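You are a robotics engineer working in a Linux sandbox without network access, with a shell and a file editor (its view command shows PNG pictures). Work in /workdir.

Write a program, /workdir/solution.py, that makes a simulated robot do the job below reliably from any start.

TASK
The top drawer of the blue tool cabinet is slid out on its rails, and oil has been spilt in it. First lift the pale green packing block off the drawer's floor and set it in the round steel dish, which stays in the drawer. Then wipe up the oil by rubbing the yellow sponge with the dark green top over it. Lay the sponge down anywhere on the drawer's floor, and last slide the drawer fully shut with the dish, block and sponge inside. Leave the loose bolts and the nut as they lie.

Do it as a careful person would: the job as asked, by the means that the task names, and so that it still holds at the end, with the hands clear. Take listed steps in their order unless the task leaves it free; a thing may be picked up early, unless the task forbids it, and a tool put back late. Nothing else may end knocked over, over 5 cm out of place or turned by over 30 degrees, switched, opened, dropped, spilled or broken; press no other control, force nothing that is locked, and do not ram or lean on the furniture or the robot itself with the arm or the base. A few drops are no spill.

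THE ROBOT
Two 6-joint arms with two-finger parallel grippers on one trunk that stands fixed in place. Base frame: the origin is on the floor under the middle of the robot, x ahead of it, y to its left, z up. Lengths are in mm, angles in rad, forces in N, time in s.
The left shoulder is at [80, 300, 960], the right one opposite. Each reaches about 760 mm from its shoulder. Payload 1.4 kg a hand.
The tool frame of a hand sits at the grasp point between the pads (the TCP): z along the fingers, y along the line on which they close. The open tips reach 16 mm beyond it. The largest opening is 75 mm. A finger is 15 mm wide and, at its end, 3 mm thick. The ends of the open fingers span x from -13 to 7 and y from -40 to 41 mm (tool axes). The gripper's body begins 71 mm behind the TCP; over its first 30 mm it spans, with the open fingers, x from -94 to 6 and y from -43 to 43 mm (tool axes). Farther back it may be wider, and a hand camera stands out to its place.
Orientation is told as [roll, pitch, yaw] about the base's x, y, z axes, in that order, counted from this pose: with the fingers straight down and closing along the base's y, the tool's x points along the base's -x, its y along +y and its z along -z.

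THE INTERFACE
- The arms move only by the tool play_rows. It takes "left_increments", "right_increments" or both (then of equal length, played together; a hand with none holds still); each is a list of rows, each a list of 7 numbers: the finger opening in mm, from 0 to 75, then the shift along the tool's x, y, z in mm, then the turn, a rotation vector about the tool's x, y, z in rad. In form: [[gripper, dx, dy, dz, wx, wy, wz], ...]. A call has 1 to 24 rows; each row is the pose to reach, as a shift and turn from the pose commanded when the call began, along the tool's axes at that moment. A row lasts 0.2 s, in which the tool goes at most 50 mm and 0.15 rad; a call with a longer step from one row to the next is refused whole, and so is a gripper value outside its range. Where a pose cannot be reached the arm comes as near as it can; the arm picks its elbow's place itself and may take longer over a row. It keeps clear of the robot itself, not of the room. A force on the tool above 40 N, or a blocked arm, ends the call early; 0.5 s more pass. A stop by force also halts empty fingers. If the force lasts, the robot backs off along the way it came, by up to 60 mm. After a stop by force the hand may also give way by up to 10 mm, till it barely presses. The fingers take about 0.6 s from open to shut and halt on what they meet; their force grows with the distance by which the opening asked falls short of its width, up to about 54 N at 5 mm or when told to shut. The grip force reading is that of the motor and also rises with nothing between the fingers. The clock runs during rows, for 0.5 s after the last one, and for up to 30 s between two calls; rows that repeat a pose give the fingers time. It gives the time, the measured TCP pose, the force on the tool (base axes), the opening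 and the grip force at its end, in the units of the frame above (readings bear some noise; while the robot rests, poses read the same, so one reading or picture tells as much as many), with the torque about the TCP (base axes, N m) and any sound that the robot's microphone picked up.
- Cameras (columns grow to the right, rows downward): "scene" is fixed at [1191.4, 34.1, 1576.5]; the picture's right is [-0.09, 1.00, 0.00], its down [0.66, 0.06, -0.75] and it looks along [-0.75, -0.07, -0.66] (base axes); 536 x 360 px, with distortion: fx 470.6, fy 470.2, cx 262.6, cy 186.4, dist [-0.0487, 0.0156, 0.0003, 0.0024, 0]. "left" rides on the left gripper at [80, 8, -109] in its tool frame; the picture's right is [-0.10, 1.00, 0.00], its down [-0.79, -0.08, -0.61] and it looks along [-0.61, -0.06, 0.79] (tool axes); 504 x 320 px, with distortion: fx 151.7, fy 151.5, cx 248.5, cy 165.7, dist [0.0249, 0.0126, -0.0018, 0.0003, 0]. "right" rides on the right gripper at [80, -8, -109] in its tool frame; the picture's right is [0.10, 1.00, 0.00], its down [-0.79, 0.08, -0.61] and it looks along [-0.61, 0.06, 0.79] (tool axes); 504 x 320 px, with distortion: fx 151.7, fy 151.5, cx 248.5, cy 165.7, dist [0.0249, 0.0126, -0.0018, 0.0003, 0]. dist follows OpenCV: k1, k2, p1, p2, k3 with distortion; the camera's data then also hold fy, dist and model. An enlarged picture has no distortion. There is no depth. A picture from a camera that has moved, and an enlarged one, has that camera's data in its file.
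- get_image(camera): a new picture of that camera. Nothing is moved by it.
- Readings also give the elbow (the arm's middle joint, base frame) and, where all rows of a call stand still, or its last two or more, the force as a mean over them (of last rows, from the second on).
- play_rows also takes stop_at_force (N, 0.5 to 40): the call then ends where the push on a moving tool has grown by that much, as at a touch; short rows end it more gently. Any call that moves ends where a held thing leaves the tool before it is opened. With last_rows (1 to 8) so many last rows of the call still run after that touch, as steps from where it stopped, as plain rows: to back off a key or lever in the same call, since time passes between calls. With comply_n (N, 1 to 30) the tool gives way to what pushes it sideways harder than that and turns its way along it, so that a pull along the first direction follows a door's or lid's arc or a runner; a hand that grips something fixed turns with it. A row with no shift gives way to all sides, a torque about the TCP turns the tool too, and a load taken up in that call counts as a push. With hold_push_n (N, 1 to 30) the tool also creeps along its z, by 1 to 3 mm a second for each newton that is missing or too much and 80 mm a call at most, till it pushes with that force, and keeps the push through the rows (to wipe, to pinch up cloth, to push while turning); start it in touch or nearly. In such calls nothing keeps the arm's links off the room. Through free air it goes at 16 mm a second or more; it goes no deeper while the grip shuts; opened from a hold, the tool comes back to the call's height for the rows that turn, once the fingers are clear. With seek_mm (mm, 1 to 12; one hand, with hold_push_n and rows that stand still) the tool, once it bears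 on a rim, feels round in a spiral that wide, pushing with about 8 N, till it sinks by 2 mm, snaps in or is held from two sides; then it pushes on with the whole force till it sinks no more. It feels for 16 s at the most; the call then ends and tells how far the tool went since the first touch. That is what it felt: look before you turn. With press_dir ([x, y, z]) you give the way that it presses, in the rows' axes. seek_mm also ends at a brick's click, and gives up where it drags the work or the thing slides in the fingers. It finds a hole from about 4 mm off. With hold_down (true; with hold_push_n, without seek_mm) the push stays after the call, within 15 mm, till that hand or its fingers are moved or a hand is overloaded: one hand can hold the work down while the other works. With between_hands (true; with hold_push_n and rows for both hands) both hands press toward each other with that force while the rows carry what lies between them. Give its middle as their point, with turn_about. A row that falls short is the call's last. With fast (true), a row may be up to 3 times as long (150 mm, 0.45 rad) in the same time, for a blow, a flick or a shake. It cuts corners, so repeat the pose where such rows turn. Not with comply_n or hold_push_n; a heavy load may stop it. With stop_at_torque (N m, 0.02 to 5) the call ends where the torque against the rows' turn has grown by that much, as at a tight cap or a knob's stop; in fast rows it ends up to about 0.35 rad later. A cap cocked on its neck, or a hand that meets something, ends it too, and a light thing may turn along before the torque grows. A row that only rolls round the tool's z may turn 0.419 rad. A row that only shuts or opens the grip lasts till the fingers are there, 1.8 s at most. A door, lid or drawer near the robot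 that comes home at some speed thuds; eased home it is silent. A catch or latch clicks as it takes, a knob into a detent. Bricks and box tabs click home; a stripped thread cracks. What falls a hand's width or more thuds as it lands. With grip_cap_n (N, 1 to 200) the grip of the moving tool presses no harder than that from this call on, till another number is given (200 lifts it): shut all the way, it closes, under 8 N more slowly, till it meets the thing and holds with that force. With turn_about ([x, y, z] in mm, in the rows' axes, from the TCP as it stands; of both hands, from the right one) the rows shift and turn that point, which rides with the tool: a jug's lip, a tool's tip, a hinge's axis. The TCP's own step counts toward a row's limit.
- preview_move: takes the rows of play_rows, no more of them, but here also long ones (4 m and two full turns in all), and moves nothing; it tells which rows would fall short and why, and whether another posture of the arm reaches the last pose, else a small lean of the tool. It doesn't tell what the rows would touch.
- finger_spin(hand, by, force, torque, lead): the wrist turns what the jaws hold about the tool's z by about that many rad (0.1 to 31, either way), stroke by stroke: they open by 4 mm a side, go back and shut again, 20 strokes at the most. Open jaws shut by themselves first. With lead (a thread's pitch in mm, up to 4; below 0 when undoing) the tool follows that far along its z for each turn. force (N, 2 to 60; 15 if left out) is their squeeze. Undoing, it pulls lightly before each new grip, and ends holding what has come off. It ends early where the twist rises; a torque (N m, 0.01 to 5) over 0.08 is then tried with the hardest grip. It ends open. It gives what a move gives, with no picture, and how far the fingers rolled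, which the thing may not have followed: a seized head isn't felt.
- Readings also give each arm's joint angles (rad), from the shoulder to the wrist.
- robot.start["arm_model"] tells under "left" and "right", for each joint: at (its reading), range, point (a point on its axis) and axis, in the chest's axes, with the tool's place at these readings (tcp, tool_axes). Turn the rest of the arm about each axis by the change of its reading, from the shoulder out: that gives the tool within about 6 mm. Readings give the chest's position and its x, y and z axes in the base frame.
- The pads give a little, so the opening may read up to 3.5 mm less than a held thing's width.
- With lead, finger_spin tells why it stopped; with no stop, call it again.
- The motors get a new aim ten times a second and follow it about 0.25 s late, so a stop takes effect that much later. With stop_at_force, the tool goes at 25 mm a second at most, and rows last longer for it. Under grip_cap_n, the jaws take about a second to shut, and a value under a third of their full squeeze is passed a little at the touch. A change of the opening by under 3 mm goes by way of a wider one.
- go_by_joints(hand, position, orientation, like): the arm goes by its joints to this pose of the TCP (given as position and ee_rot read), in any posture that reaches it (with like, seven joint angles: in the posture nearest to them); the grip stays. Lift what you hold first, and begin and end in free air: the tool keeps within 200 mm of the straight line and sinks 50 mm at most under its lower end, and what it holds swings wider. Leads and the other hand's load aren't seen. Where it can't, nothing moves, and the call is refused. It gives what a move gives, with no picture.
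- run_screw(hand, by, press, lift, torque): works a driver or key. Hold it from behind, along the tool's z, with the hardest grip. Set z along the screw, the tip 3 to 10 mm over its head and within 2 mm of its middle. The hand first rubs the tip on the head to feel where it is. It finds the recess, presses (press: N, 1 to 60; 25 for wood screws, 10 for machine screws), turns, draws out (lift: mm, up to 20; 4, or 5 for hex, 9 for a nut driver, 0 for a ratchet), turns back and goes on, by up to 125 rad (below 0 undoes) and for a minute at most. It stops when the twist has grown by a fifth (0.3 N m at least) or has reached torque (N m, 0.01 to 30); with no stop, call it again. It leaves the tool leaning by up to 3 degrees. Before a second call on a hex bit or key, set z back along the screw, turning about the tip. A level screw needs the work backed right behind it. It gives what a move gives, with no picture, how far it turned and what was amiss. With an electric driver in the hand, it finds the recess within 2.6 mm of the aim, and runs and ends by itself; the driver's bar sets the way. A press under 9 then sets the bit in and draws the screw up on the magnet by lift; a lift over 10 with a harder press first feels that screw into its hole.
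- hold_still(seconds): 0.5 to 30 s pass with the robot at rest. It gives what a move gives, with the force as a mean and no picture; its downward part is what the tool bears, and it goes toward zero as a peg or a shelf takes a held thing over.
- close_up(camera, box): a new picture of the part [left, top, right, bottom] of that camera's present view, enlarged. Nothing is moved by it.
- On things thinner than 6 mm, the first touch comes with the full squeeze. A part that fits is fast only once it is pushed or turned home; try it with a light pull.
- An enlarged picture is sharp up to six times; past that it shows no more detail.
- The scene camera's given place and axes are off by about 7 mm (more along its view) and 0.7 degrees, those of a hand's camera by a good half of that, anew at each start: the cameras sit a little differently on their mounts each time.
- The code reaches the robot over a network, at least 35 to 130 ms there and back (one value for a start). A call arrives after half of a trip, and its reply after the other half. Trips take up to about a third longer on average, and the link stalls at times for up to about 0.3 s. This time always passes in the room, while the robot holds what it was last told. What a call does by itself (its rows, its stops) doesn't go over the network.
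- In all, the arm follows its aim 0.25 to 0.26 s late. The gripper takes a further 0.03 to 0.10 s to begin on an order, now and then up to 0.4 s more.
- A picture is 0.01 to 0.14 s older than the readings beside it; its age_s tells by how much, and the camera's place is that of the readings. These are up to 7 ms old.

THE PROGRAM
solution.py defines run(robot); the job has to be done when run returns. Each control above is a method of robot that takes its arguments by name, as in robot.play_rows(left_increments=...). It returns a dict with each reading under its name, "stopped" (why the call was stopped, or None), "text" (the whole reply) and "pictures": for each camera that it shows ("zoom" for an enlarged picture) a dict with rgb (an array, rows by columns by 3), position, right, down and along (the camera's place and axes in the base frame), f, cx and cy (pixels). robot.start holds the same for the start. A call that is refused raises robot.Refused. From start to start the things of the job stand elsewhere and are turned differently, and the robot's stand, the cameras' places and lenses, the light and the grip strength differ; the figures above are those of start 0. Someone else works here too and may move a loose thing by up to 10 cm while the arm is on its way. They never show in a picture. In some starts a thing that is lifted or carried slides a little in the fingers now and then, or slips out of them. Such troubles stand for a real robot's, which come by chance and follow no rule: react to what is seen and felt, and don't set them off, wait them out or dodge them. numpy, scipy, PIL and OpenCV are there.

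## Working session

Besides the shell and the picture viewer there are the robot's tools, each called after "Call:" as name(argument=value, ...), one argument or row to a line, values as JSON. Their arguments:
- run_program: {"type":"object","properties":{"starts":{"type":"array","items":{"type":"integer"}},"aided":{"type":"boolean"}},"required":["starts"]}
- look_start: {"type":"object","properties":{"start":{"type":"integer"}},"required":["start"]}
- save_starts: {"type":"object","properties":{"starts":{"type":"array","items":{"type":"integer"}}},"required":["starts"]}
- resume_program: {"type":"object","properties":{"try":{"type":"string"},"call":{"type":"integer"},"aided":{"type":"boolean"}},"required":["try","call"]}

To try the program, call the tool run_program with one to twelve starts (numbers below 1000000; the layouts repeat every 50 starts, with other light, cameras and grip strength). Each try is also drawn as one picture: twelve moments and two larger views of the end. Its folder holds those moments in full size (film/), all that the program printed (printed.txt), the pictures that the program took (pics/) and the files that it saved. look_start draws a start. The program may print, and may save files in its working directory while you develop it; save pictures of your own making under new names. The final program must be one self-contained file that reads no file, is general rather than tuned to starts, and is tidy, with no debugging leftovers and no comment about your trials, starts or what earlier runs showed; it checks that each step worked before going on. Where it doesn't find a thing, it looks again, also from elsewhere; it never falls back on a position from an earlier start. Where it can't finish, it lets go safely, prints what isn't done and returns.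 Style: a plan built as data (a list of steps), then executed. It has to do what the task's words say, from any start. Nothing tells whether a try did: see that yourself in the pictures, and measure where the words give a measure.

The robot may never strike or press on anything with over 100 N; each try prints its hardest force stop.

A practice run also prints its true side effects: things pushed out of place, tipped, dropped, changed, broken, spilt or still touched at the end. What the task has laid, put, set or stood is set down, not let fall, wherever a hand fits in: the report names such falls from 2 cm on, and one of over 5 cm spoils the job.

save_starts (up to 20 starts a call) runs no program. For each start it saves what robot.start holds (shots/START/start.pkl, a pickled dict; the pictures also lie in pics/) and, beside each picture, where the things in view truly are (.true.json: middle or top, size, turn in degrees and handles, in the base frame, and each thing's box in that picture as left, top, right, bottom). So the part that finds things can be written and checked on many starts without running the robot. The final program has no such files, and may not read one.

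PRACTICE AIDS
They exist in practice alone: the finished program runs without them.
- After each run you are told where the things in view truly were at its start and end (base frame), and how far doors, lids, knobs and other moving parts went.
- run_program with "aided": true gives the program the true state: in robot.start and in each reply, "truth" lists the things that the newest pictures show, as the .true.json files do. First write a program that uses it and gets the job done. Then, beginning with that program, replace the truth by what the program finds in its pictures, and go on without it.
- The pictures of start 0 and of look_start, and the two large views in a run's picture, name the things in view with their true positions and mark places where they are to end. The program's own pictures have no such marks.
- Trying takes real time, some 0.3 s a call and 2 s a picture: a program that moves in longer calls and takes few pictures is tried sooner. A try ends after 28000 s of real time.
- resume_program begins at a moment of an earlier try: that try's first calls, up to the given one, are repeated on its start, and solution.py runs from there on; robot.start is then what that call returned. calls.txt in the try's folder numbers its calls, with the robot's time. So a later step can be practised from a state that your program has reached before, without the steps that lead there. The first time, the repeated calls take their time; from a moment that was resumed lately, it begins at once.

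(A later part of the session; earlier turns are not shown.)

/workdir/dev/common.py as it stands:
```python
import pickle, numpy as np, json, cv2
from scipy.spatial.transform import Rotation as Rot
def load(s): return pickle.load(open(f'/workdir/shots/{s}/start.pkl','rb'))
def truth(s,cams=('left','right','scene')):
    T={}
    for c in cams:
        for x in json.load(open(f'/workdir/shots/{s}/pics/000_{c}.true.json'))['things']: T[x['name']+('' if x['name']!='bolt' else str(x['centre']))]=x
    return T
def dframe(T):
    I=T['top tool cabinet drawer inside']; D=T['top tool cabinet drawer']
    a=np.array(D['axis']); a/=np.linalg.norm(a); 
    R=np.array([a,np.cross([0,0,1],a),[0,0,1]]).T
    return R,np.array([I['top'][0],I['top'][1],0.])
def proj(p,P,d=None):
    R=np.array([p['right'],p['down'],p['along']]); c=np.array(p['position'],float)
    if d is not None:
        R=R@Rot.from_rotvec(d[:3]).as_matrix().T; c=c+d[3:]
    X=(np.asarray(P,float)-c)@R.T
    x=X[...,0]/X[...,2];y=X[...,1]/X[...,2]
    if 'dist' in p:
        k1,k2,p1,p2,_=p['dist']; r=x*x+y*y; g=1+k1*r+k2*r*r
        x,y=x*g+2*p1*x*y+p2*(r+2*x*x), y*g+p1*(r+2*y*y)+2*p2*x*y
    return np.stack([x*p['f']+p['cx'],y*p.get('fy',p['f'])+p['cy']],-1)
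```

```bash
cd /workdir; cat dev/arm.py dev/plan.py
```

```text
class Setback(Exception):
    """A step went wrong; it may be tried afresh."""


class Impasse(Exception):
    """A step can't be done with care, however often it is tried."""


class Hand:
    """One arm. Its poses are told in the scene camera's frame, from which its readings differ by `shift`."""

    def __init__(self, robot, side):
        self.robot, self.side, self.kin = robot, side, Kinematics(robot.start, side)
        self.opening, self.load, self.parked = OPEN, None, False
        self.shift, self.mount = np.zeros(3), np.zeros(3)
        self.note(robot.start)

    def note(self, reply):
        pos, self.rot = tool_pose(reply, self.side)
        self.pos, self.force = pos - self.shift, np.array(reply[self.side + "_force"])
        self.width, self.text = reply[self.side + "_width"], reply.get("text", "")

    def register(self, change):
        self.shift, self.pos, self.kin.base = self.shift + change, self.pos - change, self.kin.base - change

    def outline(self):
        """Groups of balls that enclose the fingers, the gripper, what it holds, its camera and the arm."""
        balls, count = hand_balls(self.width), len(FINGER)
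        groups = [balls[:count], balls[count:2 * count], balls[2 * count:-4], balls[-4:]]
        groups[:0] = [] if self.load is None else [self.load]
        joints = self.kin.joints(self.kin.inverse(self.pos, self.rot)[0])
        return ([np.c_[group[:, :3] @ self.rot.T + self.pos, group[:, 3]] for group in groups]
                + [np.c_[joints[i:i + 2], [42, 42]] for i in range(3)])

    def view(self):
        view = View(self.robot.get_image(camera=self.side)["pictures"][self.side])
        view = view.corrected(np.zeros(3), self.rot @ self.mount - self.shift)
        view.cover(self.outline()[:-4], 2)
        return view

    def clearance(self, obstacles, pos, rot, opening, landing=True):
        """Per pose: the least gap (mm) to the obstacles, and the room (rad) left in the joints.

        In a landing the fingertips and what they hold may come down to the floor."""
        balls = hand_balls(opening)
        may_land = balls[:, 2] > -30
        if self.load is not None:
            balls, may_land = np.vstack([balls, self.load]), np.r_[may_land, [True] * len(self.load)]
        posture, room = self.kin.inverse(pos, rot)
        _, elbow, pitch, wrist = np.moveaxis(self.kin.joints(posture), -2, 0)
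        arm = np.stack([wrist, pitch, 0.7 * pitch + 0.3 * elbow], -2)
        points = np.concatenate([pos[..., None, :] + balls[:, :3] @ np.swapaxes(rot, -1, -2), arm], -2)
        floor = np.where(np.r_[may_land & landing, [False] * 3], np.inf, points[..., 2] - FLOOR)
        sizes = np.r_[balls[:, 3] + 0.05 * np.linalg.norm(balls[:, [0, 2]], axis=1), [ARM_RADIUS] * 3]
        return (np.minimum(obstacles.distance(points), floor) - sizes).min(-1), room

    def play(self, positions, rotations=None, push=None, **options):
        """Pass through these poses, pressing down with `push` newtons (below 0: pulling up) if given."""
        positions = np.atleast_2d(positions)
        rotations = np.broadcast_to(self.rot if rotations is None else rotations, (len(positions), 3, 3))
        positions = self.kin.within_reach(positions, rotations)
        pos, rot, self.parked = self.pos, self.rot, False
        for first in range(0, len(positions), 24):
            places, axes = positions[first:first + 24], rotations[first:first + 24]
            rows = np.c_[np.full(len(places), self.opening), (places - pos) @ rot, Rotation.from_matrix(rot.T @ axes).as_rotvec()]
            if push:
                options.update(hold_push_n=abs(push), press_dir=(-np.sign(push) * UP @ rot).tolist())
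            reply = self.robot.play_rows(**{self.side + "_increments": rows.tolist()}, **options)
            self.note(reply)
            if reply["stopped"]:
                raise Setback(f"the {self.side} arm stopped: {reply['stopped']}")
            pos, rot = places[-1], axes[-1]

    def line(self, pos, rot=None, step=15.0, **options):
        spin = Rotation.from_matrix((self.rot if rot is None else rot) @ self.rot.T).as_rotvec()
        count = int(max(np.linalg.norm(pos - self.pos) / step, np.linalg.norm(spin) * 180 / step)) + 1
        share = np.arange(1, count + 1)[:, None] / count
        self.play(self.pos + share * (pos - self.pos), turn(share * spin) @ self.rot, **options)

    def settle(self, pos, rot, within=1.5):
        """Go to a pose and work off what friction and sag leave of the way."""
        for _ in range(5):
            self.line(pos, rot, step=5)
            if np.linalg.norm((pos - self.pos) * [1, 1, 0.5]) < within:
                break

    def rise(self, height):
        goal, rot = self.pos + height * UP, self.rot
        for _ in range(3):
            if goal[2] - self.pos[2] > 5:
                self.line(goal, rot, step=7)

    def touch_down(self):
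        """Sink until the hand, or what it holds, bears lightly on something."""
        for _ in range(8):
            height = self.pos[2]
            self.play([self.pos] * 7, push=3)
            if height - self.pos[2] < 6:
                break

    def slide(self, goals, rot, force):
        """Press down and follow the goals in short steps, unless the fingers stick fast or slip off what they press on."""
        self.play([self.pos] * 6, push=force)
        level, lead = self.pos[2], np.zeros(3)
        for goal in np.repeat(goals, 12, axis=0):
            way = (goal - self.pos) * LEVEL
            if np.linalg.norm(way) > 7 and self.pos[2] > level - 9 and np.linalg.norm(lead) < 50:
                aim = self.pos + way * min(1, 20 / np.linalg.norm(way))
                self.line(aim, rot, step=4.1, push=force)
                lead += (aim - self.pos) * LEVEL
        self.line(self.pos - 0.8 * lead, step=5)

    def withdraw(self, obstacles):
        """Take the weight off the fingers and draw them back lengthways, since a soft thing clings to rising fingers."""
        level = self.pos[2]
        for _ in range(6):
            if self.pos[2] < level + 2:
                self.line(self.pos + 10 * UP, step=5.1)
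        places = self.pos - 38 * self.rot[:, 2] * [[1, 1, 1], [0.5, 0.5, 1], [0, 0, 1]]
        gap, _ = self.clearance(obstacles, places, np.tile(self.rot, (3, 1, 1)), self.width)
        self.line(places[np.argmax(np.minimum(gap, 10) + [2, 1, 0])], step=5)

    def grip(self, opening, force=200):
        self.opening = opening
        self.play([self.pos] * 6, grip_cap_n=force)

    def route(self, obstacles, goal, margin=25.0):
        """Go to a posture by the joints, with the shoulder raised wherever the way would pass too near."""
        here = self.kin.inverse(self.pos, self.rot)[0]
        share, lifts = np.linspace(0, 1, 31), np.arange(0, 0.7, 0.01)
        direct, raised = here + share[:, None] * (goal - here), np.array([0, -1, 0, 0, 0, 0])
        poses = self.kin.forward(direct[:, None] + lifts[:, None] * raised)
        gap = self.clearance(obstacles, *poses, max(self.opening, self.width), landing=False)[0]
        along = np.r_[0, np.cumsum(np.linalg.norm(np.diff(poses[0][:, 0], axis=0), axis=1))]
        need = np.minimum(margin, np.minimum(gap[0, 0] + 0.25 * along, gap[-1, 0] + 0.25 * (along[-1] - along)) - 3)
        lift = np.where(gap < need[:, None], lifts + lifts[1], 0).max(1)
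        lift = np.minimum(np.maximum.accumulate(lift), np.maximum.accumulate(lift[::-1])[::-1])
        path = np.vstack([here, direct + lift[:, None] * raised, goal])
        pos, rot = self.kin.forward(path)
        turned = Rotation.from_matrix(rot[1:] @ np.swapaxes(rot[:-1], 1, 2)).magnitude()
        rows = np.r_[0, np.cumsum(np.maximum(np.linalg.norm(np.diff(pos, axis=0), axis=1) / margin, turned / 0.1))]
        at = np.linspace(0, rows[-1], int(rows[-1]) + 3)[1:]
        self.play(*self.kin.forward(np.stack([np.interp(at, rows, joint) for joint in path.T], 1)))

    def go(self, obstacles, pos, rot, margin=25.0, within=4.0):
        self.route(obstacles, self.kin.inverse(pos, rot)[0], margin)
        if np.linalg.norm(pos - self.pos) > within:
            self.settle(pos, rot, within)

    def standoff(self, obstacles, pos, rot, height):
        """The position nearest to `height` above a pose that leaves a wide gap all round."""
        side = np.arange(-60, 61, 12)
        shifts = np.stack(np.meshgrid(side, side, np.arange(0, 150, 10)), -1).reshape(-1, 3)
        places = pos + height * UP + shifts
        gap, room = self.clearance(obstacles, places, np.tile(rot, (len(places), 1, 1)), max(self.opening, self.width))
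        return places[np.argmax(6 * np.minimum(gap, 28) + 1500 * np.minimum(room, 0) - np.linalg.norm(shifts, axis=1))]

    def rest_posture(self, wrist=1.1):
        return np.array([0.3 if self.side == "left" else -0.3, -0.45, 2.0, wrist, 0, 0])

    def park(self, obstacles):
        """Rise clear of whatever is at the fingers, and go where the arm hides nothing."""
        if not self.parked:
            self.rise(50)
            self.route(obstacles, self.rest_posture())
            self.parked = True

    def calibrate(self, obstacles):
        """Learn how the camera sits on its mount, from the shut fingers seen against the ceiling."""
        self.opening = 0.0
        for wrist in (0.0, -0.3, 0.3):
            self.route(obstacles, self.rest_posture(wrist))
            view = self.view()
            offset = find_tips(view, self.pos + self.rot @ [7, 0, 15])
            if offset is not None:
                self.mount -= offset @ view.axes[:2] @ self.rot
                break
        self.opening = OPEN
        self.route(obstacles, self.rest_posture())
        self.parked = True


PAD = np.array([[x, y, z] for y in (-0.5, 0.5) for z, back in ((16, -11), (6, -16), (-4, -22), (-14, -30))
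                for x in np.linspace(back, 7, 4)])
SAFE, PEEK = 4.0, 45.0


# A grip is chosen among rows of (yaw, pitch, roll, shift lengthways, shift across) in the frame of the thing.
Grip = collections.namedtuple("Grip", "opening height bite force rows")
Press = collections.namedtuple("Press", "opening depth force stroke trail lean span scales")
GRIPS = {"block": Grip(54.0, 1, 5, 20, choices([0, np.pi], np.linspace(-0.85, 0.85, 35), [0], [-8, 0, 8], [0])),
         "sponge": Grip(OPEN, 6, 24, 8, choices([0, np.pi], np.linspace(-0.85, 0.85, 19), [-0.12, 0, 0.12], [-16, -8, 0, 8, 16], [0]))}
PRESSES = {"block": Press(0.0, 1, 5, 170, [8, 4], 0.58, np.array([np.pi, 0.8, 0.6, 14, 3]), [0.35, 0.3, 6, 2]),
           "sponge": Press(30.0, 12, 4, 105, [15, 11], 1.0, np.array([np.pi, 1.0, 0.5, 20, 9]), [0.45, 0.12, 6, 3])}


class Hold:
    """Poses of a hand in the frame of the thing that it takes, whose origin lies on the floor."""

    def __init__(self, offset, axes, opening):
        self.offset, self.axes, self.opening = offset, axes, opening

    @classmethod
    def of(cls, rows, opening, height, bite):
        """With the fingertips at a height, and the lowest `bite` of the pads centred on each row's shift."""
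        axes = tool_axes(*rows[:, :3].T)
        pad = PAD @ np.swapaxes(axes, 1, 2)
        weight = np.maximum(pad[..., 2:].min(1, keepdims=True) + bite - pad[..., 2:], 0)
        middle = (weight * pad).sum(1) / weight.sum(1)
        return cls(np.c_[rows[:, 3:] - middle[:, :2], height + tip_depth(axes, opening)], axes, opening)

    def __getitem__(self, index):
        return Hold(self.offset[index], self.axes[index], self.opening)

    def at(self, centre, axes):
        pos = centre + apply(axes, self.offset)
        return pos, np.broadcast_to(axes @ self.axes, pos.shape + (3,)).copy()

    def load(self, size):
        """Balls in the tool's frame that stand for the thing held."""
        radius = size[2] / 2
        centres = choices([-1, 0, 1], [-1, 1], [0]) * (size / 2 - radius + 2) + radius * UP
        return np.c_[(centres - self.offset) @ self.axes, np.full(len(centres), radius)]


def comfort(hand, obstacles, pos, rot, opening, rise=40.0):
    """The gap round a hand that comes down to a pose; below SAFE, and falling steeply, where it can't."""
    gap, room = hand.clearance(obstacles, pos, rot, opening)
    room = np.minimum(room, hand.kin.inverse(pos + rise * UP, rot)[1])
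    return np.minimum(gap, 15) + 2 * np.minimum(gap - SAFE, 0) + 600 * np.minimum(room, 0) + 60 * np.minimum(room - 0.1, 0)


def strain(values, scales):
    return np.square(values / np.asarray(scales)).sum(-1)


def staleness(hand, site, name, rot):
    """How much these turns of a hand repeat those that were tried on a thing where it lies now."""
    return 6 * sum(np.maximum(1 - np.linalg.norm(rot - tried, axis=(-2, -1)) / 0.5, 0) for side, centre, tried in site.tried
                   if side == hand.side and np.linalg.norm(centre - site.things[name].centre) < 20)


def best_of(hands, rate, low, high):
    """The hand and the point of a box with the best merit, and their comfort; `rate` gives both."""
    found = [(*search(lambda x: rate(hand, x)[0], low, high), hand) for hand in hands]
    x, _, hand = max(found, key=lambda entry: entry[1])
    return hand, x[None], rate(hand, x[None])[1][0]


def in_dish(site, x):
    """Poses of the block on the dish's floor, from its turn, two tilts and a shift."""
    axes = turn(np.c_[x[:, 1:3], 0 * x[:, 0]]) @ about_z(x[:, 0]) @ site.things["block"].axes
    return site.dish + np.c_[x[:, 3:5], DISH_BASE + np.abs(axes[:, 2, :2]) @ SIZES["block"][:2] / 2], axes


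def dish_comfort(hand, site, hold, x):
    """The comfort of setting the block in the dish in these ways, and what speaks against each."""
    return comfort(hand, site.obstacles("block"), *hold.at(*in_dish(site, x)), 48.0, 55), strain(x, [1.8, 0.17, 0.17, 8, 8])


def plan_block_place(hand, hold, site):
    def rate(hand, x):
        ease, cost = dish_comfort(hand, site, hold, x)
        return ease - cost, ease

    span = np.array([np.pi, 0.35, 0.35, 14, 14])
    _, x, ease = best_of([hand], rate, -span, span)
    centre, axes = in_dish(site, x)
    return *hold.at(centre[0], axes[0]), ease


def wipe_lanes(site):
    """Where the sponge's middle goes: lanes across the drawer, from the innermost outward, each with its two ends."""
    oil, lanes = site.drawer.local(site.oil), []
    middle, half = (oil[:, 0].min() + oil[:, 0].max()) / 2, max(np.ptp(oil[:, 0]) / 2 - 18, 8)
    for u in middle + np.linspace(-half, half, int(half / 9) + 2):
        band = oil[np.abs(oil[:, 0] - u) < 20, 1]
        if len(band):
            across = (band.min() + band.max()) / 2 + max(np.ptp(band) / 2 + 3, 35) * np.linspace(-1, 1, 21)
            points = site.drawer.world(choices([min(u, FRONT - site.drawer.slid - 60)], across, [FLOOR]))
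            points = points[site.free_floor("sponge", points) > 54]
            lanes += [points[[0, -1]]] if len(points) > 3 else []
    if not lanes:
        raise Setback("the sponge has no room on the oil")
    return np.array(lanes)


def wipe_comfort(hand, site, hold, turns, lanes):
    """The comfort of wiping with the sponge turned by these angles, and what speaks against each."""
    obstacles, axes = site.obstacles("sponge"), about_z(turns) @ site.things["sponge"].axes
    return np.min([comfort(hand, obstacles, *hold.at(end, axes), 45.0, 20) for end in lanes.reshape(-1, 3)], 0), (turns / 1.8) ** 2


def plan_wipe(hand, hold, site):
    """The hand's lanes and its turn for wiping. It trails the sponge behind it, since a pushed sponge jams."""
    turns, lanes = np.linspace(-np.pi, np.pi, 181), wipe_lanes(site)
    ease, cost = wipe_comfort(hand, site, hold, turns, lanes)
    best = np.argmax(ease - cost)
    lanes, rots = hold.at(lanes, about_z(turns[best]) @ site.things["sponge"].axes)
    middle, rot = lanes.mean((0, 1)), rots[0, 0]
    levers = hand.kin.joints(hand.kin.inverse(middle, rot)[0])[1:3] - middle
    leaning = (levers[:, 2] * [1, 6]) @ levers
    return lanes if leaning @ (lanes[0, 1] - lanes[0, 0]) > 0 else lanes[:, ::-1], rot, ease[best]


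class Grasps:
    """The grips of each hand with which the work on a thing can be done, wherever they may take it."""

    def __init__(self, hands, site, name):
        self.site, self.name, self.options = site, name, []
        grip, turns = GRIPS[name], np.linspace(-np.pi, np.pi, 25)
        holds = Hold.of(grip.rows, grip.opening, grip.height, grip.bite)
        for hand in hands:
            if name == "block":
                star = np.array([[0, 0], [1, 0], [0, 1], [-1, 0], [0, -1]])
                ways = np.array([[angle, *0.2 * tilt, *12 * shift] for angle in turns for tilt in star for shift in star])
                ease, cost = dish_comfort(hand, site, holds[:, None], ways)
            else:
                lanes = wipe_lanes(site)
                ease, cost = wipe_comfort(hand, site, holds[:, None], turns, lanes[[0, len(lanes) // 2, -1]])
            work, merit = ease.max(1), 0.3 * (ease - cost).max(1) - strain(grip.rows[:, 1:4], [0.45, 0.08, 8])
            self.options += [(hand, holds[i], work[i], merit[i]) for i in np.flatnonzero(work > SAFE - 4)]

    def rate(self, options, centres, axes):
        obstacles = self.site.obstacles(self.name)
        return np.array([np.minimum(comfort(hand, obstacles, *hold.at(centres, axes), hold.opening), work + 4)
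                         for hand, hold, work, _ in options])

    def best(self):
        """The hand, the hold and their comfort for taking the thing where it lies."""
        thing = self.site.things[self.name]
        ease = self.rate(self.options, thing.centre, thing.axes)
        merit = [merit - staleness(hand, self.site, self.name, thing.axes @ hold.axes) for hand, hold, _, merit in self.options]
        index = np.argmax(ease + 4 * np.minimum(ease - SAFE - 1, 0) + merit)
        return *self.options[index][:2], ease[index]

    def prospects(self, centres):
        """How well the thing could be taken at these places, though it turned a little on the way."""
        some, axes = self.options[::len(self.options) // 70 + 1], self.site.things[self.name].axes
        merit = 0.4 * np.minimum([[option[3]] for option in some], 0)
        return np.min([(self.rate(some, centres, about_z(slip) @ axes) + merit).max(0) for slip in (-0.1, 0.1)], 0)


def outside(points, name):
    """How far points, told in a thing's frame, lie outside its outline."""
    beyond = np.abs(points[..., :2]) - SIZES[name][:2] / 2
    return np.linalg.norm(np.maximum(beyond, 0), axis=-1) + np.minimum(beyond.max(-1), 0)


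def gap_to(points, name, centres, axes):
    """How far a thing's outline stays from the nearest of some points on the floor."""
    return outside((points - centres[:, None]) @ axes, name).min(1)


def footing(site, name, centres, axes):
    """The free floor round a thing's outline."""
    inset = choices([-1, 0, 1], [-1, 0, 1], [0]) * (SIZES[name] / 2 - 10)
    return site.free_floor(name, centres[:, None] + inset @ np.swapaxes(axes, -1, -2)).min(1) - 12


def plan_route(site, name, appeal):
    """The corners of a way along the floor to an appealing place: short, clear of things, and dry for the block."""
    thing, drawer = site.things[name], site.drawer
    u, v, _ = drawer.local(thing.centre)
    us, vs = np.arange(FACE + 40 + (u - FACE) % 10, FRONT, 10), np.arange((v + SIDE) % 10 - SIDE, SIDE, 10)
    cells = drawer.world(choices(us, vs, [FLOOR]))
    gap = footing(site, name, cells, thing.axes)
    toll = 1 + np.maximum(12 - gap, 0) / 8 + np.maximum(-gap, 0) + np.maximum(40 - site.floor.room(cells, drawer), 0) / 20
    if name == "block":
        dry = gap_to(site.oil[::len(site.oil) // 400 + 1], name, cells, thing.axes)
        toll += np.maximum(14 - dry, 0) / 8 + np.maximum(2 - dry, 0) / 2
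    first, second = spatial.KDTree(cells).query_pairs(23, output_type="ndarray").T
    steps = np.linalg.norm(cells[first] - cells[second], axis=1) * (toll[first] + toll[second]) / 2
    start = np.linalg.norm(cells - thing.centre, axis=1).argmin()
    cost, before = csgraph.dijkstra(sparse.csr_matrix((steps, (first, second)), (len(cells),) * 2), False, start, True)
    worth = ndimage.minimum_filter(appeal(cells).reshape(len(us), len(vs)), 3).ravel()
    way = [np.argmax(np.minimum(worth, 12) + 3 * np.minimum(worth - SAFE - 1, 0) - cost / 30 - 2 * toll)]
    while before[way[0]] >= 0:
        way.insert(0, before[way[0]])
    bends = cv2.approxPolyDP(cells[way, :2].astype(np.float32), 4, False)[:, 0]
    return np.c_[bends, np.full(len(bends), FLOOR)]


def plan_drag(hands, site, name, way, stroke):
    """Fingertips on the trailing part of a thing's top, and the hand's positions for as much of a way as one stroke covers."""
    thing, press, obstacles = site.things[name], PRESSES[name], site.obstacles(name)
    path = np.linspace(way[:-1], way[1:], 17, axis=1)[:, 1:].reshape(-1, 3)
    path = path[np.logical_and.accumulate(np.linalg.norm(path - way[0], axis=1) < stroke)]
    stations = path[np.linspace(0, len(path) - 1, 6).astype(int)[1:]]
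    heading = (stations.mean(0) - way[0]) @ thing.axes[:, :2]
    trail = np.r_[0, 0, 0, -heading / np.linalg.norm(heading) * press.trail]

    def holds(x):
        return Hold.of(x + trail, press.opening, thing.size[2] - press.depth, 2)

    def rate(hand, x):
        pos, rot = holds(x).at(thing.centre, thing.axes)
        ease = np.minimum(comfort(hand, obstacles, pos, rot, press.opening), comfort(hand, obstacles, pos + 15 * UP, rot, PEEK))
        along = np.maximum([comfort(hand, obstacles, pos + station - thing.centre, rot, press.opening) for station in stations], -25)
        cost = staleness(hand, site, name, rot) + strain(x[:, 1:], press.scales)
        cost += 250 * np.maximum(np.arccos(-rot[:, 2, 2]) - press.lean, 0)
        return ease + 4 * np.minimum(ease - SAFE - 1, 0) + along.mean(0) + 0.5 * along.min(0) - cost, ease

    hand, x, ease = best_of(hands, rate, -press.span, press.span)
    places, rots = holds(x)[0].at(path, thing.axes)
    places = places[np.logical_and.accumulate(comfort(hand, obstacles, places, rots, press.opening) > SAFE - 4)]
    return (hand, holds(x)[0], ease), [*places[15:-1:16], *places[-1:]]


def find_snag(site):
    """The sponge's corner that is caught in a wall, with the way out of that wall; None if it lies free."""
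    sponge, drawer = site.things["sponge"], site.drawer
    points = sponge.world(choices([-0.5, 0.5], [-0.5, 0.5], [0]) * sponge.size)
    normals = np.array([[1.0, 0, 0], [0, 1, 0], [0, -1, 0]])
    depths = drawer.local(points) @ normals.T - [FRONT - drawer.slid, SIDE, SIDE]
    corner, wall = np.unravel_index(depths.argmax(), depths.shape)
    tries = sum(np.linalg.norm(centre - sponge.centre) < 20 for _, centre, _ in site.tried)
    inward = -drawer.axes @ normals[wall]
    return (points[corner] + depths.max() * inward, inward) if depths.max() > max(1 - 3 * tries, -6) else None


def plan_pinch(hands, site):
    """A grip across a corner of the sponge, as deep as there is room for."""
    sponge, obstacles, opening = site.things["sponge"], site.obstacles("sponge"), 70.0

    def rate(hand, x):
        hold = Hold.of(x, opening, 6, 24)
        pos, rot = hold.at(sponge.centre, sponge.axes)
        pads = hold.offset[:, None] + PAD * [1, opening + 2, 1] @ np.swapaxes(hold.axes, 1, 2)
        ease = np.minimum(comfort(hand, obstacles, pos, rot, opening), np.maximum(outside(pads, "sponge"), pads[..., 2] - 30).min(1) + 4)
        bite = -outside(x[:, 3:], "sponge")
        cost = staleness(hand, site, "sponge", rot) + strain(x[:, 1:3], [0.6, 0.3]) + 80 * np.maximum(np.arccos(-rot[:, 2, 2]) - 0.9, 0)
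        return ease + 6 * np.minimum(ease - SAFE - 1, 0) + 2 * np.minimum(bite, 24) + 4 * np.minimum(bite - 12, 0) - cost, ease

    span = np.array([np.pi, 1.1, 0.6, 45, 30])
    hand, x, ease = best_of(hands, rate, -span, span)
    return hand, Hold.of(x, opening, 6, 24)[0], ease


def plan_sway(hand, site, rot, corner, inward, side):
    """Where the hand goes next, level with where it is: close to the wall, and to one side of the caught corner."""
    shifts = choices(np.arange(-40, 41, 10), np.arange(15, 96, 8))
    places = corner * LEVEL + hand.pos[2] * UP + shifts @ [np.cross(UP, inward), inward]
    ease = comfort(hand, site.obstacles("sponge"), places, np.tile(rot, (len(places), 1, 1)), 10.0)
    far = np.maximum(np.linalg.norm(places - hand.pos, axis=1) - 60, 0) + np.maximum(130 + FLOOR - hand.pos[2] - shifts[:, 1] * 1.6, 0)
    return places[np.argmax(8 * np.minimum(ease, 12) + shifts @ [side, -0.7] - 2 * far)]


def out_of_sight(site, centres, axes):
    """How far short the sponge falls of leaving the spill's place in full view of the scene camera."""
    spill = site.floor.points(site.spill, site.drawer)
    sight, spill = site.view.position - spill.mean(0), spill[::len(spill) // 60 + 1]
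    return np.minimum(gap_to(np.vstack([spill, spill + sight * SIZES["sponge"][2] / sight[2]]), "sponge", centres, axes) - 25, 0)


def plan_aside(hand, hold, site, here=None):
    """Where to lay the sponge down: near a given place or its own, on floor that is seen to be free, and off the spill's place."""
    held, drawer = hand.rot @ hold.axes.T, site.drawer
    here = (hand.pos - held @ hold.offset) * LEVEL + FLOOR * UP if here is None else here
    axes = about_z(np.arctan2(held[1, 0], held[0, 0]))

    def placed(x):
        return drawer.world(np.c_[x[:, 1:], np.full(len(x), FLOOR)]), about_z(x[:, 0]) @ axes

    def rate(hand, x):
        centres, turned = placed(x)
        ease = np.minimum(comfort(hand, site.obstacles("sponge"), *hold.at(centres, turned), hold.opening),
                          footing(site, "sponge", centres, turned) - 6)
        hidden = np.minimum(site.floor.room(centres, drawer) - 50, 0) + out_of_sight(site, centres, turned)
        return ease + 3 * np.minimum(ease - SAFE - 2, 0) + 0.5 * hidden - strain(centres - here, 100) - (x[:, 0] / 0.7) ** 2, ease

    _, x, ease = best_of([hand], rate, [-1.9, FACE + 60, 60 - SIDE], [1.9, FRONT - drawer.slid - 35, SIDE - 50])
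    centres, turned = placed(x)
    return *hold.at(centres[0], turned[0]), ease


def plan_push(hands, site):
    """A pose of the shut fingertips on the handle, from which the arm can follow the drawer all the way in."""
    drawer, shut = site.drawer, copy.copy(site.drawer)
    shut.slid = TRAVEL

    def poses(x, u):
        rot = tool_axes(drawer.heading + np.pi + x[:, 1], -x[:, 2], x[:, 3])
        return drawer.world(np.c_[np.full(len(x), u), x[:, 0], np.full(len(x), HANDLE_Z)]) - apply(rot, [-2, 0, TIP]), rot

    def rate(hand, x):
        stations = np.linspace(HANDLE - drawer.slid + 45, HANDLE - TRAVEL - 40, 4)
        room = np.min([hand.kin.inverse(*poses(x, u))[1] for u in stations], 0)
        gap = np.minimum(hand.clearance(site.obstacles(), *poses(x, HANDLE - drawer.slid + 25), 0.0)[0],
                         hand.clearance(Obstacles(shut), *poses(x, HANDLE - TRAVEL + 25), 0.0)[0])
        ease = np.minimum(gap, 20) + 600 * np.minimum(room, 0)
        return ease + 100 * np.minimum(room, 0.25) - strain(x - [0, 0, 0.9, 0], [150, 0.26, 0.17, 0.15]), ease

    hand, x, ease = best_of(hands, rate, [-260, -0.8, 0.6, -0.5], [260, 0.8, 1.3, 0.5])
    pos, rot = poses(x, HANDLE - drawer.slid)
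    return hand, pos[0], rot[0], ease


def plan_pull(hands, site):
    """A pose of the shut fingertips just behind the top of the drawer's front, from which the arm can draw it out."""
    drawer = site.drawer

    def poses(x):
        rot, tips = tool_axes(*x[:, :3].T), np.outer(x[:, 3], [0, 1, 0]) + [FRONT - drawer.slid - 35, 0, HANDLE_Z - 8]
        return drawer.world(tips) - apply(rot, [0, 0, TIP]), rot

    def rate(hand, x):
        pos, rot = poses(x)
        room = hand.kin.inverse(pos + (drawer.slid + 50) * drawer.axes[:, 0], rot)[1]
        ease = comfort(hand, site.obstacles(), pos, rot, 0.0) + 600 * np.minimum(room - 0.05, 0)
        return ease - strain(x[:, 1:], [0.3, 0.3, 150]), ease

    hand, x, ease = best_of(hands, rate, [-np.pi, -0.8, -0.5, -240], [np.pi, 0.8, 0.5, 240])
    pos, rot = poses(x)
    return hand, pos[0], rot[0], ease


def plan_survey(hands, obstacles, spot):
    """A pose from which a hand's camera looks down on a spot."""

    def poses(x):
        rot = tool_axes(*x[:, :3].T)
        return spot + x[:, 3:] - apply(rot, [80, 0, -109]), rot

    def rate(hand, x):
        pos, rot = poses(x)
        gap, room = hand.clearance(obstacles, pos, rot, OPEN, landing=False)
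        aim = -(apply(rot, [-0.3, 0, 0.95]) * x[:, 3:]).sum(1) / np.linalg.norm(x[:, 3:], axis=1)
        ease = np.minimum(gap, 45) + 600 * np.minimum(room - 0.1, 0)
        return ease + 60 * aim - strain(x[:, 3:], [40, 40, 100]), ease

    hand, x, ease = best_of(hands, rate, [-np.pi, -0.9, -0.6, -200, -200, 220], [np.pi, 0.9, 0.6, 200, 200, 400])
    pos, rot = poses(x)
    return hand, pos[0], rot[0], ease
```

```bash
cd /workdir; cat dev/trace.py; cat dev/lg.sh; time OMP_NUM_THREADS=1 timeout 500 python dev/mock.py 18 2>&1 | tail -15
```

```text
import pickle, time, traceback
_log = open('log.txt', 'w'); _views = []; _G = {}
def L(*a): print(f"[{_G.get('t',0):.0f}]", *a, file=_log, flush=True)
def R(x, n=0): return np.round(np.asarray(x, float), n).tolist() if n else np.round(np.asarray(x, float)).astype(int).tolist()
def loc(p):
    d = _G['job'].site.drawer
    return R(d.local(p) - [0, 0, FLOOR]) if d is not None else R(p)
def wrap(owner, name, after):
    f = getattr(owner, name) if not isinstance(owner, dict) else owner[name]
    def g(*a, **k):
        t = time.process_time(); r = f(*a, **k); after(r, time.process_time() - t, *a, **k); return r
    owner.__setitem__(name, g) if isinstance(owner, dict) else setattr(owner, name, g)
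def ang(rot):
    z = rot[:, 2]; return f"tilt {np.degrees(np.arccos(-z[2])):.0f} roll {np.degrees(np.arcsin(rot[2,1])):.0f}"
wrap(Job, '__init__', lambda r, t, s, *a: _G.update(job=s))
_play = Hand.play
_moves = []
def _p(s, P, Rr=None, push=None, **k):
    P = np.atleast_2d(P); err = None; before = (s.pos + s.shift, s.rot)
    try: _play(s, P, Rr, push, **k)
    except Setback as e: err = e
    snd = [l for l in s.text.split('\n') if 'heard' in l]
    L('   play', s.side[0], len(P), 'push' if push else '', k or '', loc(s.pos), 'err', R((s.pos - P[-1]) @ (_G['job'].site.drawer.axes if _G['job'].site.drawer else np.eye(3))), 'w', s.width, 'F', R(s.force), *snd, err or '')
    _moves.append(dict(side=s.side, before=before, P=P + s.shift, R=Rr, after=(s.pos + s.shift, s.rot), push=push, force=s.force, err=bool(err), text=s.text))
    if err: raise err
Hand.play = _p
wrap(Hand, 'note', lambda r, t, s, rep: (_G.update(t=rep.get('t', 0)), _G.update(text=rep.get('text'))))
wrap(Hand, 'register', lambda r, t, s, c: L(' register', s.side, R(c, 1), R(s.shift, 1)))
wrap(Hand, 'calibrate', lambda r, t, s, o: L(' mount', s.side, R(s.mount, 1)))
def _keep(v, tag, **k):
    j = _G['job']; _views.append(dict(tag=tag, t=_G['t'], rgb=v.rgb, f=v.f, centre=v.centre, axes=v.axes, position=v.position, covered=v.covered.copy(), corr=j.site.correction,
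        drawer=j.site.drawer and (*j.site.drawer.origin[:2], j.site.drawer.heading, j.site.drawer.slid), dish=j.site.dish, spill=j.site.spill, things={n: (t.centre, t.axes) for n, t in j.site.things.items()}, **k)); L(' view', len(_views) - 1, tag)
wrap(Hand, 'view', lambda v, t, s: _keep(v, s.side, pos=s.pos, rot=s.rot, width=s.width))
wrap(Site, 'scene_view', lambda v, t, s: _keep(v, 'scene'))
G = globals()
def _yaw(a): return round((np.degrees(np.arctan2(a[1, 0], a[0, 0]) - _G['job'].site.drawer.heading) + 90) % 180 - 90)
wrap(G, 'find_thing', lambda r, t, v, d, n, *a, **k: L(' find', n, r and (loc(r.centre), _yaw(r.axes), '^' * int(r.size[2] > 40))))
wrap(G, 'find_dish', lambda r, t, *a, **k: L(' find dish', None if r is None else loc(r)))
wrap(G, 'find_slide', lambda r, t, *a: L(' slid', r))
def _hold(tag, r, t): L(tag, f'{t:.1f}s', r[0].side, R(r[1].offset), ang(r[1].axes), 'ease', round(r[2], 1))
wrap(Grasps, '__init__', lambda r, t, s, *a: L('grasps', s.name, f'{t:.1f}s', len(s.options)))
wrap(Grasps, 'best', lambda r, t, s: _hold('hold', r, t))
wrap(G, 'plan_drag', lambda r, t, *a: (_hold('drag', r[0], t), L('  goals', [loc(g)[:2] for g in r[1]])))
wrap(G, 'plan_pinch', lambda r, t, *a: _hold('pinch', r, t))
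wrap(G, 'plan_route', lambda r, t, *a: L('route', f'{t:.1f}s', [loc(g)[:2] for g in r]))
for _n in ('plan_block_place', 'plan_aside', 'plan_push', 'plan_pull', 'plan_survey'):
    wrap(G, _n, lambda r, t, *a, _n=_n, **k: L(_n, f'{t:.1f}s', loc(r[-3]), ang(r[-2]), 'ease', round(r[-1], 1)))
wrap(G, 'plan_wipe', lambda r, t, *a: L('plan_wipe', len(r[0]), loc(r[0][0, 0]), loc(r[0][-1, 1]), ang(r[1]), 'ease', round(r[2], 1)))
wrap(Site, 'find_oil', lambda r, t, s, *a: L(' oil', len(s.oil), len(s.oil) and (R(s.drawer.local(s.oil).min(0)[:2]), R(s.drawer.local(s.oil).max(0)[:2])), [loc(np.r_[p[:2], FLOOR])[:2] + [round(p[2])] for p in s.floor.posts(s.drawer)]))
_run, _print = run, print
def print(*a, **k):
    _print(*a, **k)
    if 'file' not in k: L('PRINT', *a)
def run(robot):
    try: _run(robot)
    finally: pickle.dump(_views, open('views.pkl', 'wb')); pickle.dump(_moves, open('moves.pkl', 'wb'))
# usage: lg.sh run t0 t1 [pattern-to-drop]
awk -v a=$2 -v b=$3 '{t=substr($1,2)+0; if(t>=a&&t<=b)print}' /workdir/runs/$1/log.txt | grep -v -E "view [0-9]+ scene|find dish${4:+|$4}" | sed -e "s/{'grip_cap_n': \([0-9]*\)}/g\1/; s/, /,/g; s/  */ /g; s/play //; s/stopped in row/row/; s/the commanded pose.*//" | cut -c1-150
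Trying to set the packing block in the dish: no hand has room at the block
The job is done.
18 calls 246 62s {'slid': 375, 'wiped': 6}
real	1m2.677s
user	0m57.510s
sys	0m5.614s
```

Call:
run_program(
  starts=[18,29,37,43],
)

```text
start 18: the program ran to its end; ended at 499 s after 279 calls; force stops 0; side effects: none; picture: runs/041_start18/film.png
truly, at the start (base frame, mm): packing block middle [414.0, 16.0, 803.0], turned -136.0 degrees; steel parts dish middle [366.0, 158.0, 816.0], turned -144.0 degrees; sponge middle [668.0, -203.0, 812.0]; top tool cabinet drawer inside top [577.0, 68.0, 795.0], turned -45.0 degrees; top tool cabinet drawer middle [506.0, -3.0, 838.0], slid to 375.0 (shut 0.0, open 375.0); bolt middle [568.0, 185.0, 803.0], turned -41.0 degrees; nut middle [656.0, 78.0, 799.0], turned -25.0 degrees; index card middle [658.0, 375.0, 961.0], turned -45.0 degrees; second tool cabinet drawer middle [771.0, 262.0, 687.0], slid to 0.0 (shut 0.0, open 375.0); plastic cup middle [806.0, 240.0, 1010.0], turned -45.0 degrees
truly, at the end (base frame, mm): sponge middle [804.0, 383.0, 811.0]; top tool cabinet drawer middle [771.0, 262.0, 838.0], slid to 0.0 (shut 0.0, open 375.0); index card middle [658.0, 375.0, 961.0], turned -45.0 degrees
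truly, parts that move: top tool cabinet drawer slides from 0 (shut) to 375 (open) mm: 375 at the start, -0 to 375 on the way, 0 at the end; second tool cabinet drawer slides from 0 (shut) to 375 (open) mm: 0 at the start, 0 to 0 on the way, 0 at the end
The job is done.

start 29: the program ran to its end; ended at 482 s after 217 calls; force stops 0; side effects: sponge was laid on the spill, not wiped over it; picture: runs/041_start29/film.png
truly, at the start (base frame, mm): packing block middle [453.0, 152.0, 803.0], turned 73.0 degrees; steel parts dish middle [506.0, 299.0, 816.0], turned 15.0 degrees; sponge middle [510.0, -176.0, 811.0]; top tool cabinet drawer inside top [606.0, 90.0, 795.0], turned -90.0 degrees; top tool cabinet drawer middle [505.0, 90.0, 838.0], slid to 375.0 (shut 0.0, open 375.0); bolt middle [682.0, 180.0, 803.0], turned -86.0 degrees; nut middle [669.0, 41.0, 799.0], turned -70.0 degrees; bolt middle [667.0, -125.0, 803.0], turned -61.0 degrees; index card middle [880.0, 250.0, 961.0], turned -90.0 degrees
truly, at the end (base frame, mm): packing block middle [511.0, 295.0, 817.0], turned -72.0 degrees; steel parts dish middle [506.0, 299.0, 816.0], turned 15.0 degrees; sponge middle [508.0, -176.0, 892.0]; top tool cabinet drawer inside top [606.0, 90.0, 795.0], turned -90.0 degrees; top tool cabinet drawer middle [505.0, 90.0, 838.0], slid to 375.0 (shut 0.0, open 375.0)
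truly, parts that move: top tool cabinet drawer slides from 0 (shut) to 375 (open) mm: 375 at the start, 374.7 to 375 on the way, 375 at the end; second tool cabinet drawer slides from 0 (shut) to 375 (open) mm: 0 at the start, 0 to 0 on the way, 0 at the end
Trying to set the packing block in the dish: the block no longer lies as it did
Trying to wipe up the oil and lay the sponge down: the hand's camera doesn't show the sponge
Trying to wipe up the oil and lay the sponge down: the hand's camera doesn't show the sponge
Trying to wipe up the oil and lay the sponge down: the sponge is not to be seen
Trying to wipe up the oil and lay the sponge down: the sponge is not to be seen
Trying to wipe up the oil and lay the sponge down: the sponge is not to be seen
Trying to wipe up the oil and lay the sponge down: the sponge is not to be seen
Trying to wipe up the oil and lay the sponge down: the sponge is not to be seen
Trying to wipe up the oil and lay the sponge down: the sponge is not to be seen
Trying to wipe up the oil and lay the sponge down: the sponge is not to be seen
Not done: wipe up the oil and lay the sponge down; slide the drawer shut

start 37: the program ran to its end; ended at 256 s after 144 calls; force stops 0; side effects: sponge was laid on the spill, not wiped over it; sponge was let fall 2 cm into its place; picture: runs/041_start37/film.png
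truly, at the start (base frame, mm): packing block middle [429.0, 18.0, 803.0], turned -45.0 degrees; steel parts dish middle [355.0, 143.0, 816.0], turned -147.0 degrees; sponge middle [663.0, -206.0, 811.0]; top tool cabinet drawer inside top [577.0, 68.0, 795.0], turned -45.0 degrees; top tool cabinet drawer middle [506.0, -3.0, 838.0], slid to 375.0 (shut 0.0, open 375.0); bolt middle [568.0, 185.0, 803.0], turned -41.0 degrees; index card middle [658.0, 375.0, 961.0], turned -45.0 degrees; nut middle [656.0, 78.0, 799.0], turned -25.0 degrees; second tool cabinet drawer middle [771.0, 262.0, 687.0], slid to 0.0 (shut 0.0, open 375.0); plastic cup middle [806.0, 240.0, 1010.0], turned -45.0 degrees
truly, at the end (base frame, mm): packing block middle [347.0, 152.0, 817.0], turned -45.0 degrees; steel parts dish middle [356.0, 143.0, 816.0], turned -147.0 degrees; sponge middle [666.0, -203.0, 813.0]; top tool cabinet drawer inside top [578.0, 68.0, 795.0], turned -45.0 degrees; top tool cabinet drawer middle [506.0, -3.0, 838.0], slid to 374.2 (shut 0.0, open 375.0); index card middle [658.0, 375.0, 961.0], turned -45.0 degrees; bolt middle [568.0, 186.0, 803.0], turned -41.0 degrees
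truly, parts that move: top tool cabinet drawer slides from 0 (shut) to 375 (open) mm: 375 at the start, 374.2 to 375 on the way, 374.2 at the end; second tool cabinet drawer slides from 0 (shut) to 375 (open) mm: 0 at the start, 0 to 0 on the way, 0 at the end
Trying to wipe up the oil and lay the sponge down: no hand has room at the sponge
Trying to wipe up the oil and lay the sponge down: no hand has room at the sponge
Unable to wipe up the oil and lay the sponge down: the sponge is stuck fast in the drawer's wall
Not done: wipe up the oil and lay the sponge down; slide the drawer shut

start 43: the program ran to its end; ended at 470 s after 254 calls; force stops 0; side effects: none; picture: runs/041_start43/film.png
truly, at the start (base frame, mm): packing block middle [413.0, 10.0, 803.0], turned 64.0 degrees; steel parts dish middle [358.0, 161.0, 816.0], turned -112.0 degrees; sponge middle [664.0, -206.0, 811.0]; top tool cabinet drawer inside top [577.0, 68.0, 795.0], turned -45.0 degrees; top tool cabinet drawer middle [506.0, -3.0, 838.0], slid to 375.0 (shut 0.0, open 375.0); bolt middle [568.0, 185.0, 803.0], turned -41.0 degrees; index card middle [658.0, 375.0, 961.0], turned -45.0 degrees; nut middle [656.0, 78.0, 799.0], turned -25.0 degrees; plastic cup middle [806.0, 240.0, 1010.0], turned -45.0 degrees; second tool cabinet drawer middle [771.0, 262.0, 687.0], slid to 0.0 (shut 0.0, open 375.0)
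truly, at the end (base frame, mm): sponge middle [792.0, 382.0, 811.0]; top tool cabinet drawer middle [771.0, 262.0, 838.0], slid to 0.0 (shut 0.0, open 375.0); index card middle [658.0, 375.0, 961.0], turned -45.0 degrees
truly, parts that move: top tool cabinet drawer slides from 0 (shut) to 375 (open) mm: 375 at the start, -0 to 375 on the way, 0 at the end; second tool cabinet drawer slides from 0 (shut) to 375 (open) mm: 0 at the start, 0 to 0 on the way, 0 at the end
The job is done.
```

```bash
cd /workdir; for s in 29 37; do echo == $s; grep -E "oil [0-9]|PRINT|plan_|\] hold|\] drag|pinch|route|heard|find sponge" runs/041_start$s/log.txt | cut -c1-150 | head -50; done
```

```text
== 29
[24]  find sponge ([98, 269, 0], 26, '')
[24]  find sponge ([98, 269, 0], 26, '')
[24]  oil 1206 ([53, -42], [123, 46]) []
[24] hold 0.2s left [6, 0, 19] tilt 14 roll 0 ease -14.8
[24] route 3.4s [[153, -63], [143, -73], [113, -83]]
[24] drag 5.0s left [0, -4, 32] tilt 29 roll -20 ease 13.5
[53] PRINT Trying to set the packing block in the dish: the block no longer lies as it did
[65]  find sponge ([98, 269, 0], 25, '')
[65]  oil 1393 ([51, -46], [123, 48]) []
[65] hold 0.1s left [-2, 0, 19] tilt 17 roll 0 ease 15.0
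[92] plan_block_place 0.4s [102, -214, 38] tilt 11 roll 2 ease 15.0
[124]  find sponge ([98, 269, 0], 26, '')
[124]  find sponge ([98, 269, 0], 25, '')
[124]  oil 1609 ([45, -48], [123, 52]) []
[124]  oil 1609 ([45, -48], [123, 52]) []
[124] pinch 1.0s right [-23, -8, 38] tilt 29 roll 27 ease 5.1
[131]  find sponge None
[131] PRINT Trying to wipe up the oil and lay the sponge down: the hand's camera doesn't show the sponge
[138]  find sponge ([98, 269, 0], 26, '')
[138]  oil 1619 ([45, -48], [123, 52]) []
[138]  oil 1619 ([45, -48], [123, 52]) []
[138] pinch 1.0s right [17, 9, 35] tilt 21 roll -20 ease 5.0
[145]  find sponge None
[145] PRINT Trying to wipe up the oil and lay the sponge down: the hand's camera doesn't show the sponge
[153]  find sponge ([98, 269, 0], 26, '')
[153]  oil 1644 ([45, -48], [123, 52]) []
[153]  oil 1644 ([45, -48], [123, 52]) []
[153] pinch 1.0s right [26, 1, 37] tilt 34 roll 20 ease 5.0
[163]  find sponge ([83, 276, 0], 27, '')
[167]  find sponge ([95, 267, 0], 26, '')
[172]  find sponge ([98, 269, 0], 26, '')
[229]  find sponge None
[229] plan_survey 0.3s [79, -44, 92] tilt 18 roll -1 ease 45.0
[241]  find sponge None
[241] plan_survey 0.4s [79, -153, 107] tilt 13 roll 5 ease 45.0
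[253]  find sponge None
[253] plan_survey 0.4s [76, 142, 93] tilt 30 roll -16 ease 45.0
[265]  find sponge None
[265] PRINT Trying to wipe up the oil and lay the sponge down: the sponge is not to be seen
[265]  find sponge None
[265] plan_survey 0.4s [79, -44, 92] tilt 18 roll -1 ease 45.0
[277]  find sponge None
[277] plan_survey 0.4s [79, -153, 107] tilt 13 roll 5 ease 45.0
[289]  find sponge None
[289] plan_survey 0.4s [76, 142, 93] tilt 30 roll -16 ease 45.0
[302]  find sponge None
[302] PRINT Trying to wipe up the oil and lay the sponge down: the sponge is not to be seen
[302]  find sponge None
[302] plan_survey 0.5s [79, -44, 92] tilt 18 roll -1 ease 45.0
[313]  find sponge None
== 37
[25]  find sponge ([135, 254, 0], 54, '')
[25]  find sponge ([135, 254, 0], 54, '')
[25]  oil 1502 ([49, -48], [131, 48]) [[-55, 44, 8], [-48, 200, 17]]
[25] hold 0.2s left [15, 0, 17] tilt 46 roll 0 ease -4.9
[25] route 2.9s [[141, -70], [141, -80], [131, -90], [111, -90]]
[25] drag 4.5s left [-7, -1, 32] tilt 16 roll -10 ease 15.0
[86]  find sponge ([135, 254, 0], 54, '')
[86]  oil 1592 ([47, -48], [131, 52]) [[-55, 44, 8], [-48, 201, 17]]
[86] hold 0.2s left [2, 0, 17] tilt 3 roll 0 ease 15.0
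[117] plan_block_place 0.5s [105, -213, 32] tilt 3 roll -0 ease 15.0
[140]  find sponge ([136, 254, 0], 54, '')
[140]  find sponge ([135, 254, 0], 54, '')
[140]  oil 1623 ([45, -48], [131, 52]) [[-55, 44, 8], [-48, 201, 17]]
[140]  oil 1623 ([45, -48], [131, 52]) [[-55, 44, 8], [-48, 201, 17]]
[140] pinch 1.2s right [23, 9, 40] tilt 44 roll -29 ease 4.2
[151]  find sponge ([127, 244, 0], 60, '')
[158]  find sponge ([137, 257, 0], 61, '')
[159]  find sponge ([137, 252, 0], 60, '')
[252]  find sponge ([133, 252, 0], 53, '')
[252]  oil 1664 ([39, -48], [131, 52]) [[-55, 44, 8], [-49, 200, 16]]
[252] pinch 1.0s right [19, 10, 40] tilt 44 roll -29 ease 3.8
[252] PRINT Trying to wipe up the oil and lay the sponge down: no hand has room at the sponge
[252]  find sponge ([133, 252, 0], 53, '')
[252]  oil 1671 ([39, -48], [131, 52]) [[-55, 45, 7], [-49, 200, 16]]
[252]  oil 1671 ([39, -48], [131, 52]) [[-55, 45, 7], [-49, 200, 16]]
[252] pinch 1.0s right [19, 9, 41] tilt 44 roll -29 ease 3.8
[252] PRINT Trying to wipe up the oil and lay the sponge down: no hand has room at the sponge
[252]  find sponge ([133, 252, 0], 52, '')
[252]  oil 1673 ([39, -48], [131, 52]) [[-55, 44, 8], [-49, 200, 16]]
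[252]  oil 1673 ([39, -48], [131, 52]) [[-55, 44, 8], [-49, 200, 16]]
[252] PRINT Unable to wipe up the oil and lay the sponge down: the sponge is stuck fast in the drawer's wall
[252] PRINT Not done: wipe up the oil and lay the sponge down; slide the drawer shut
```

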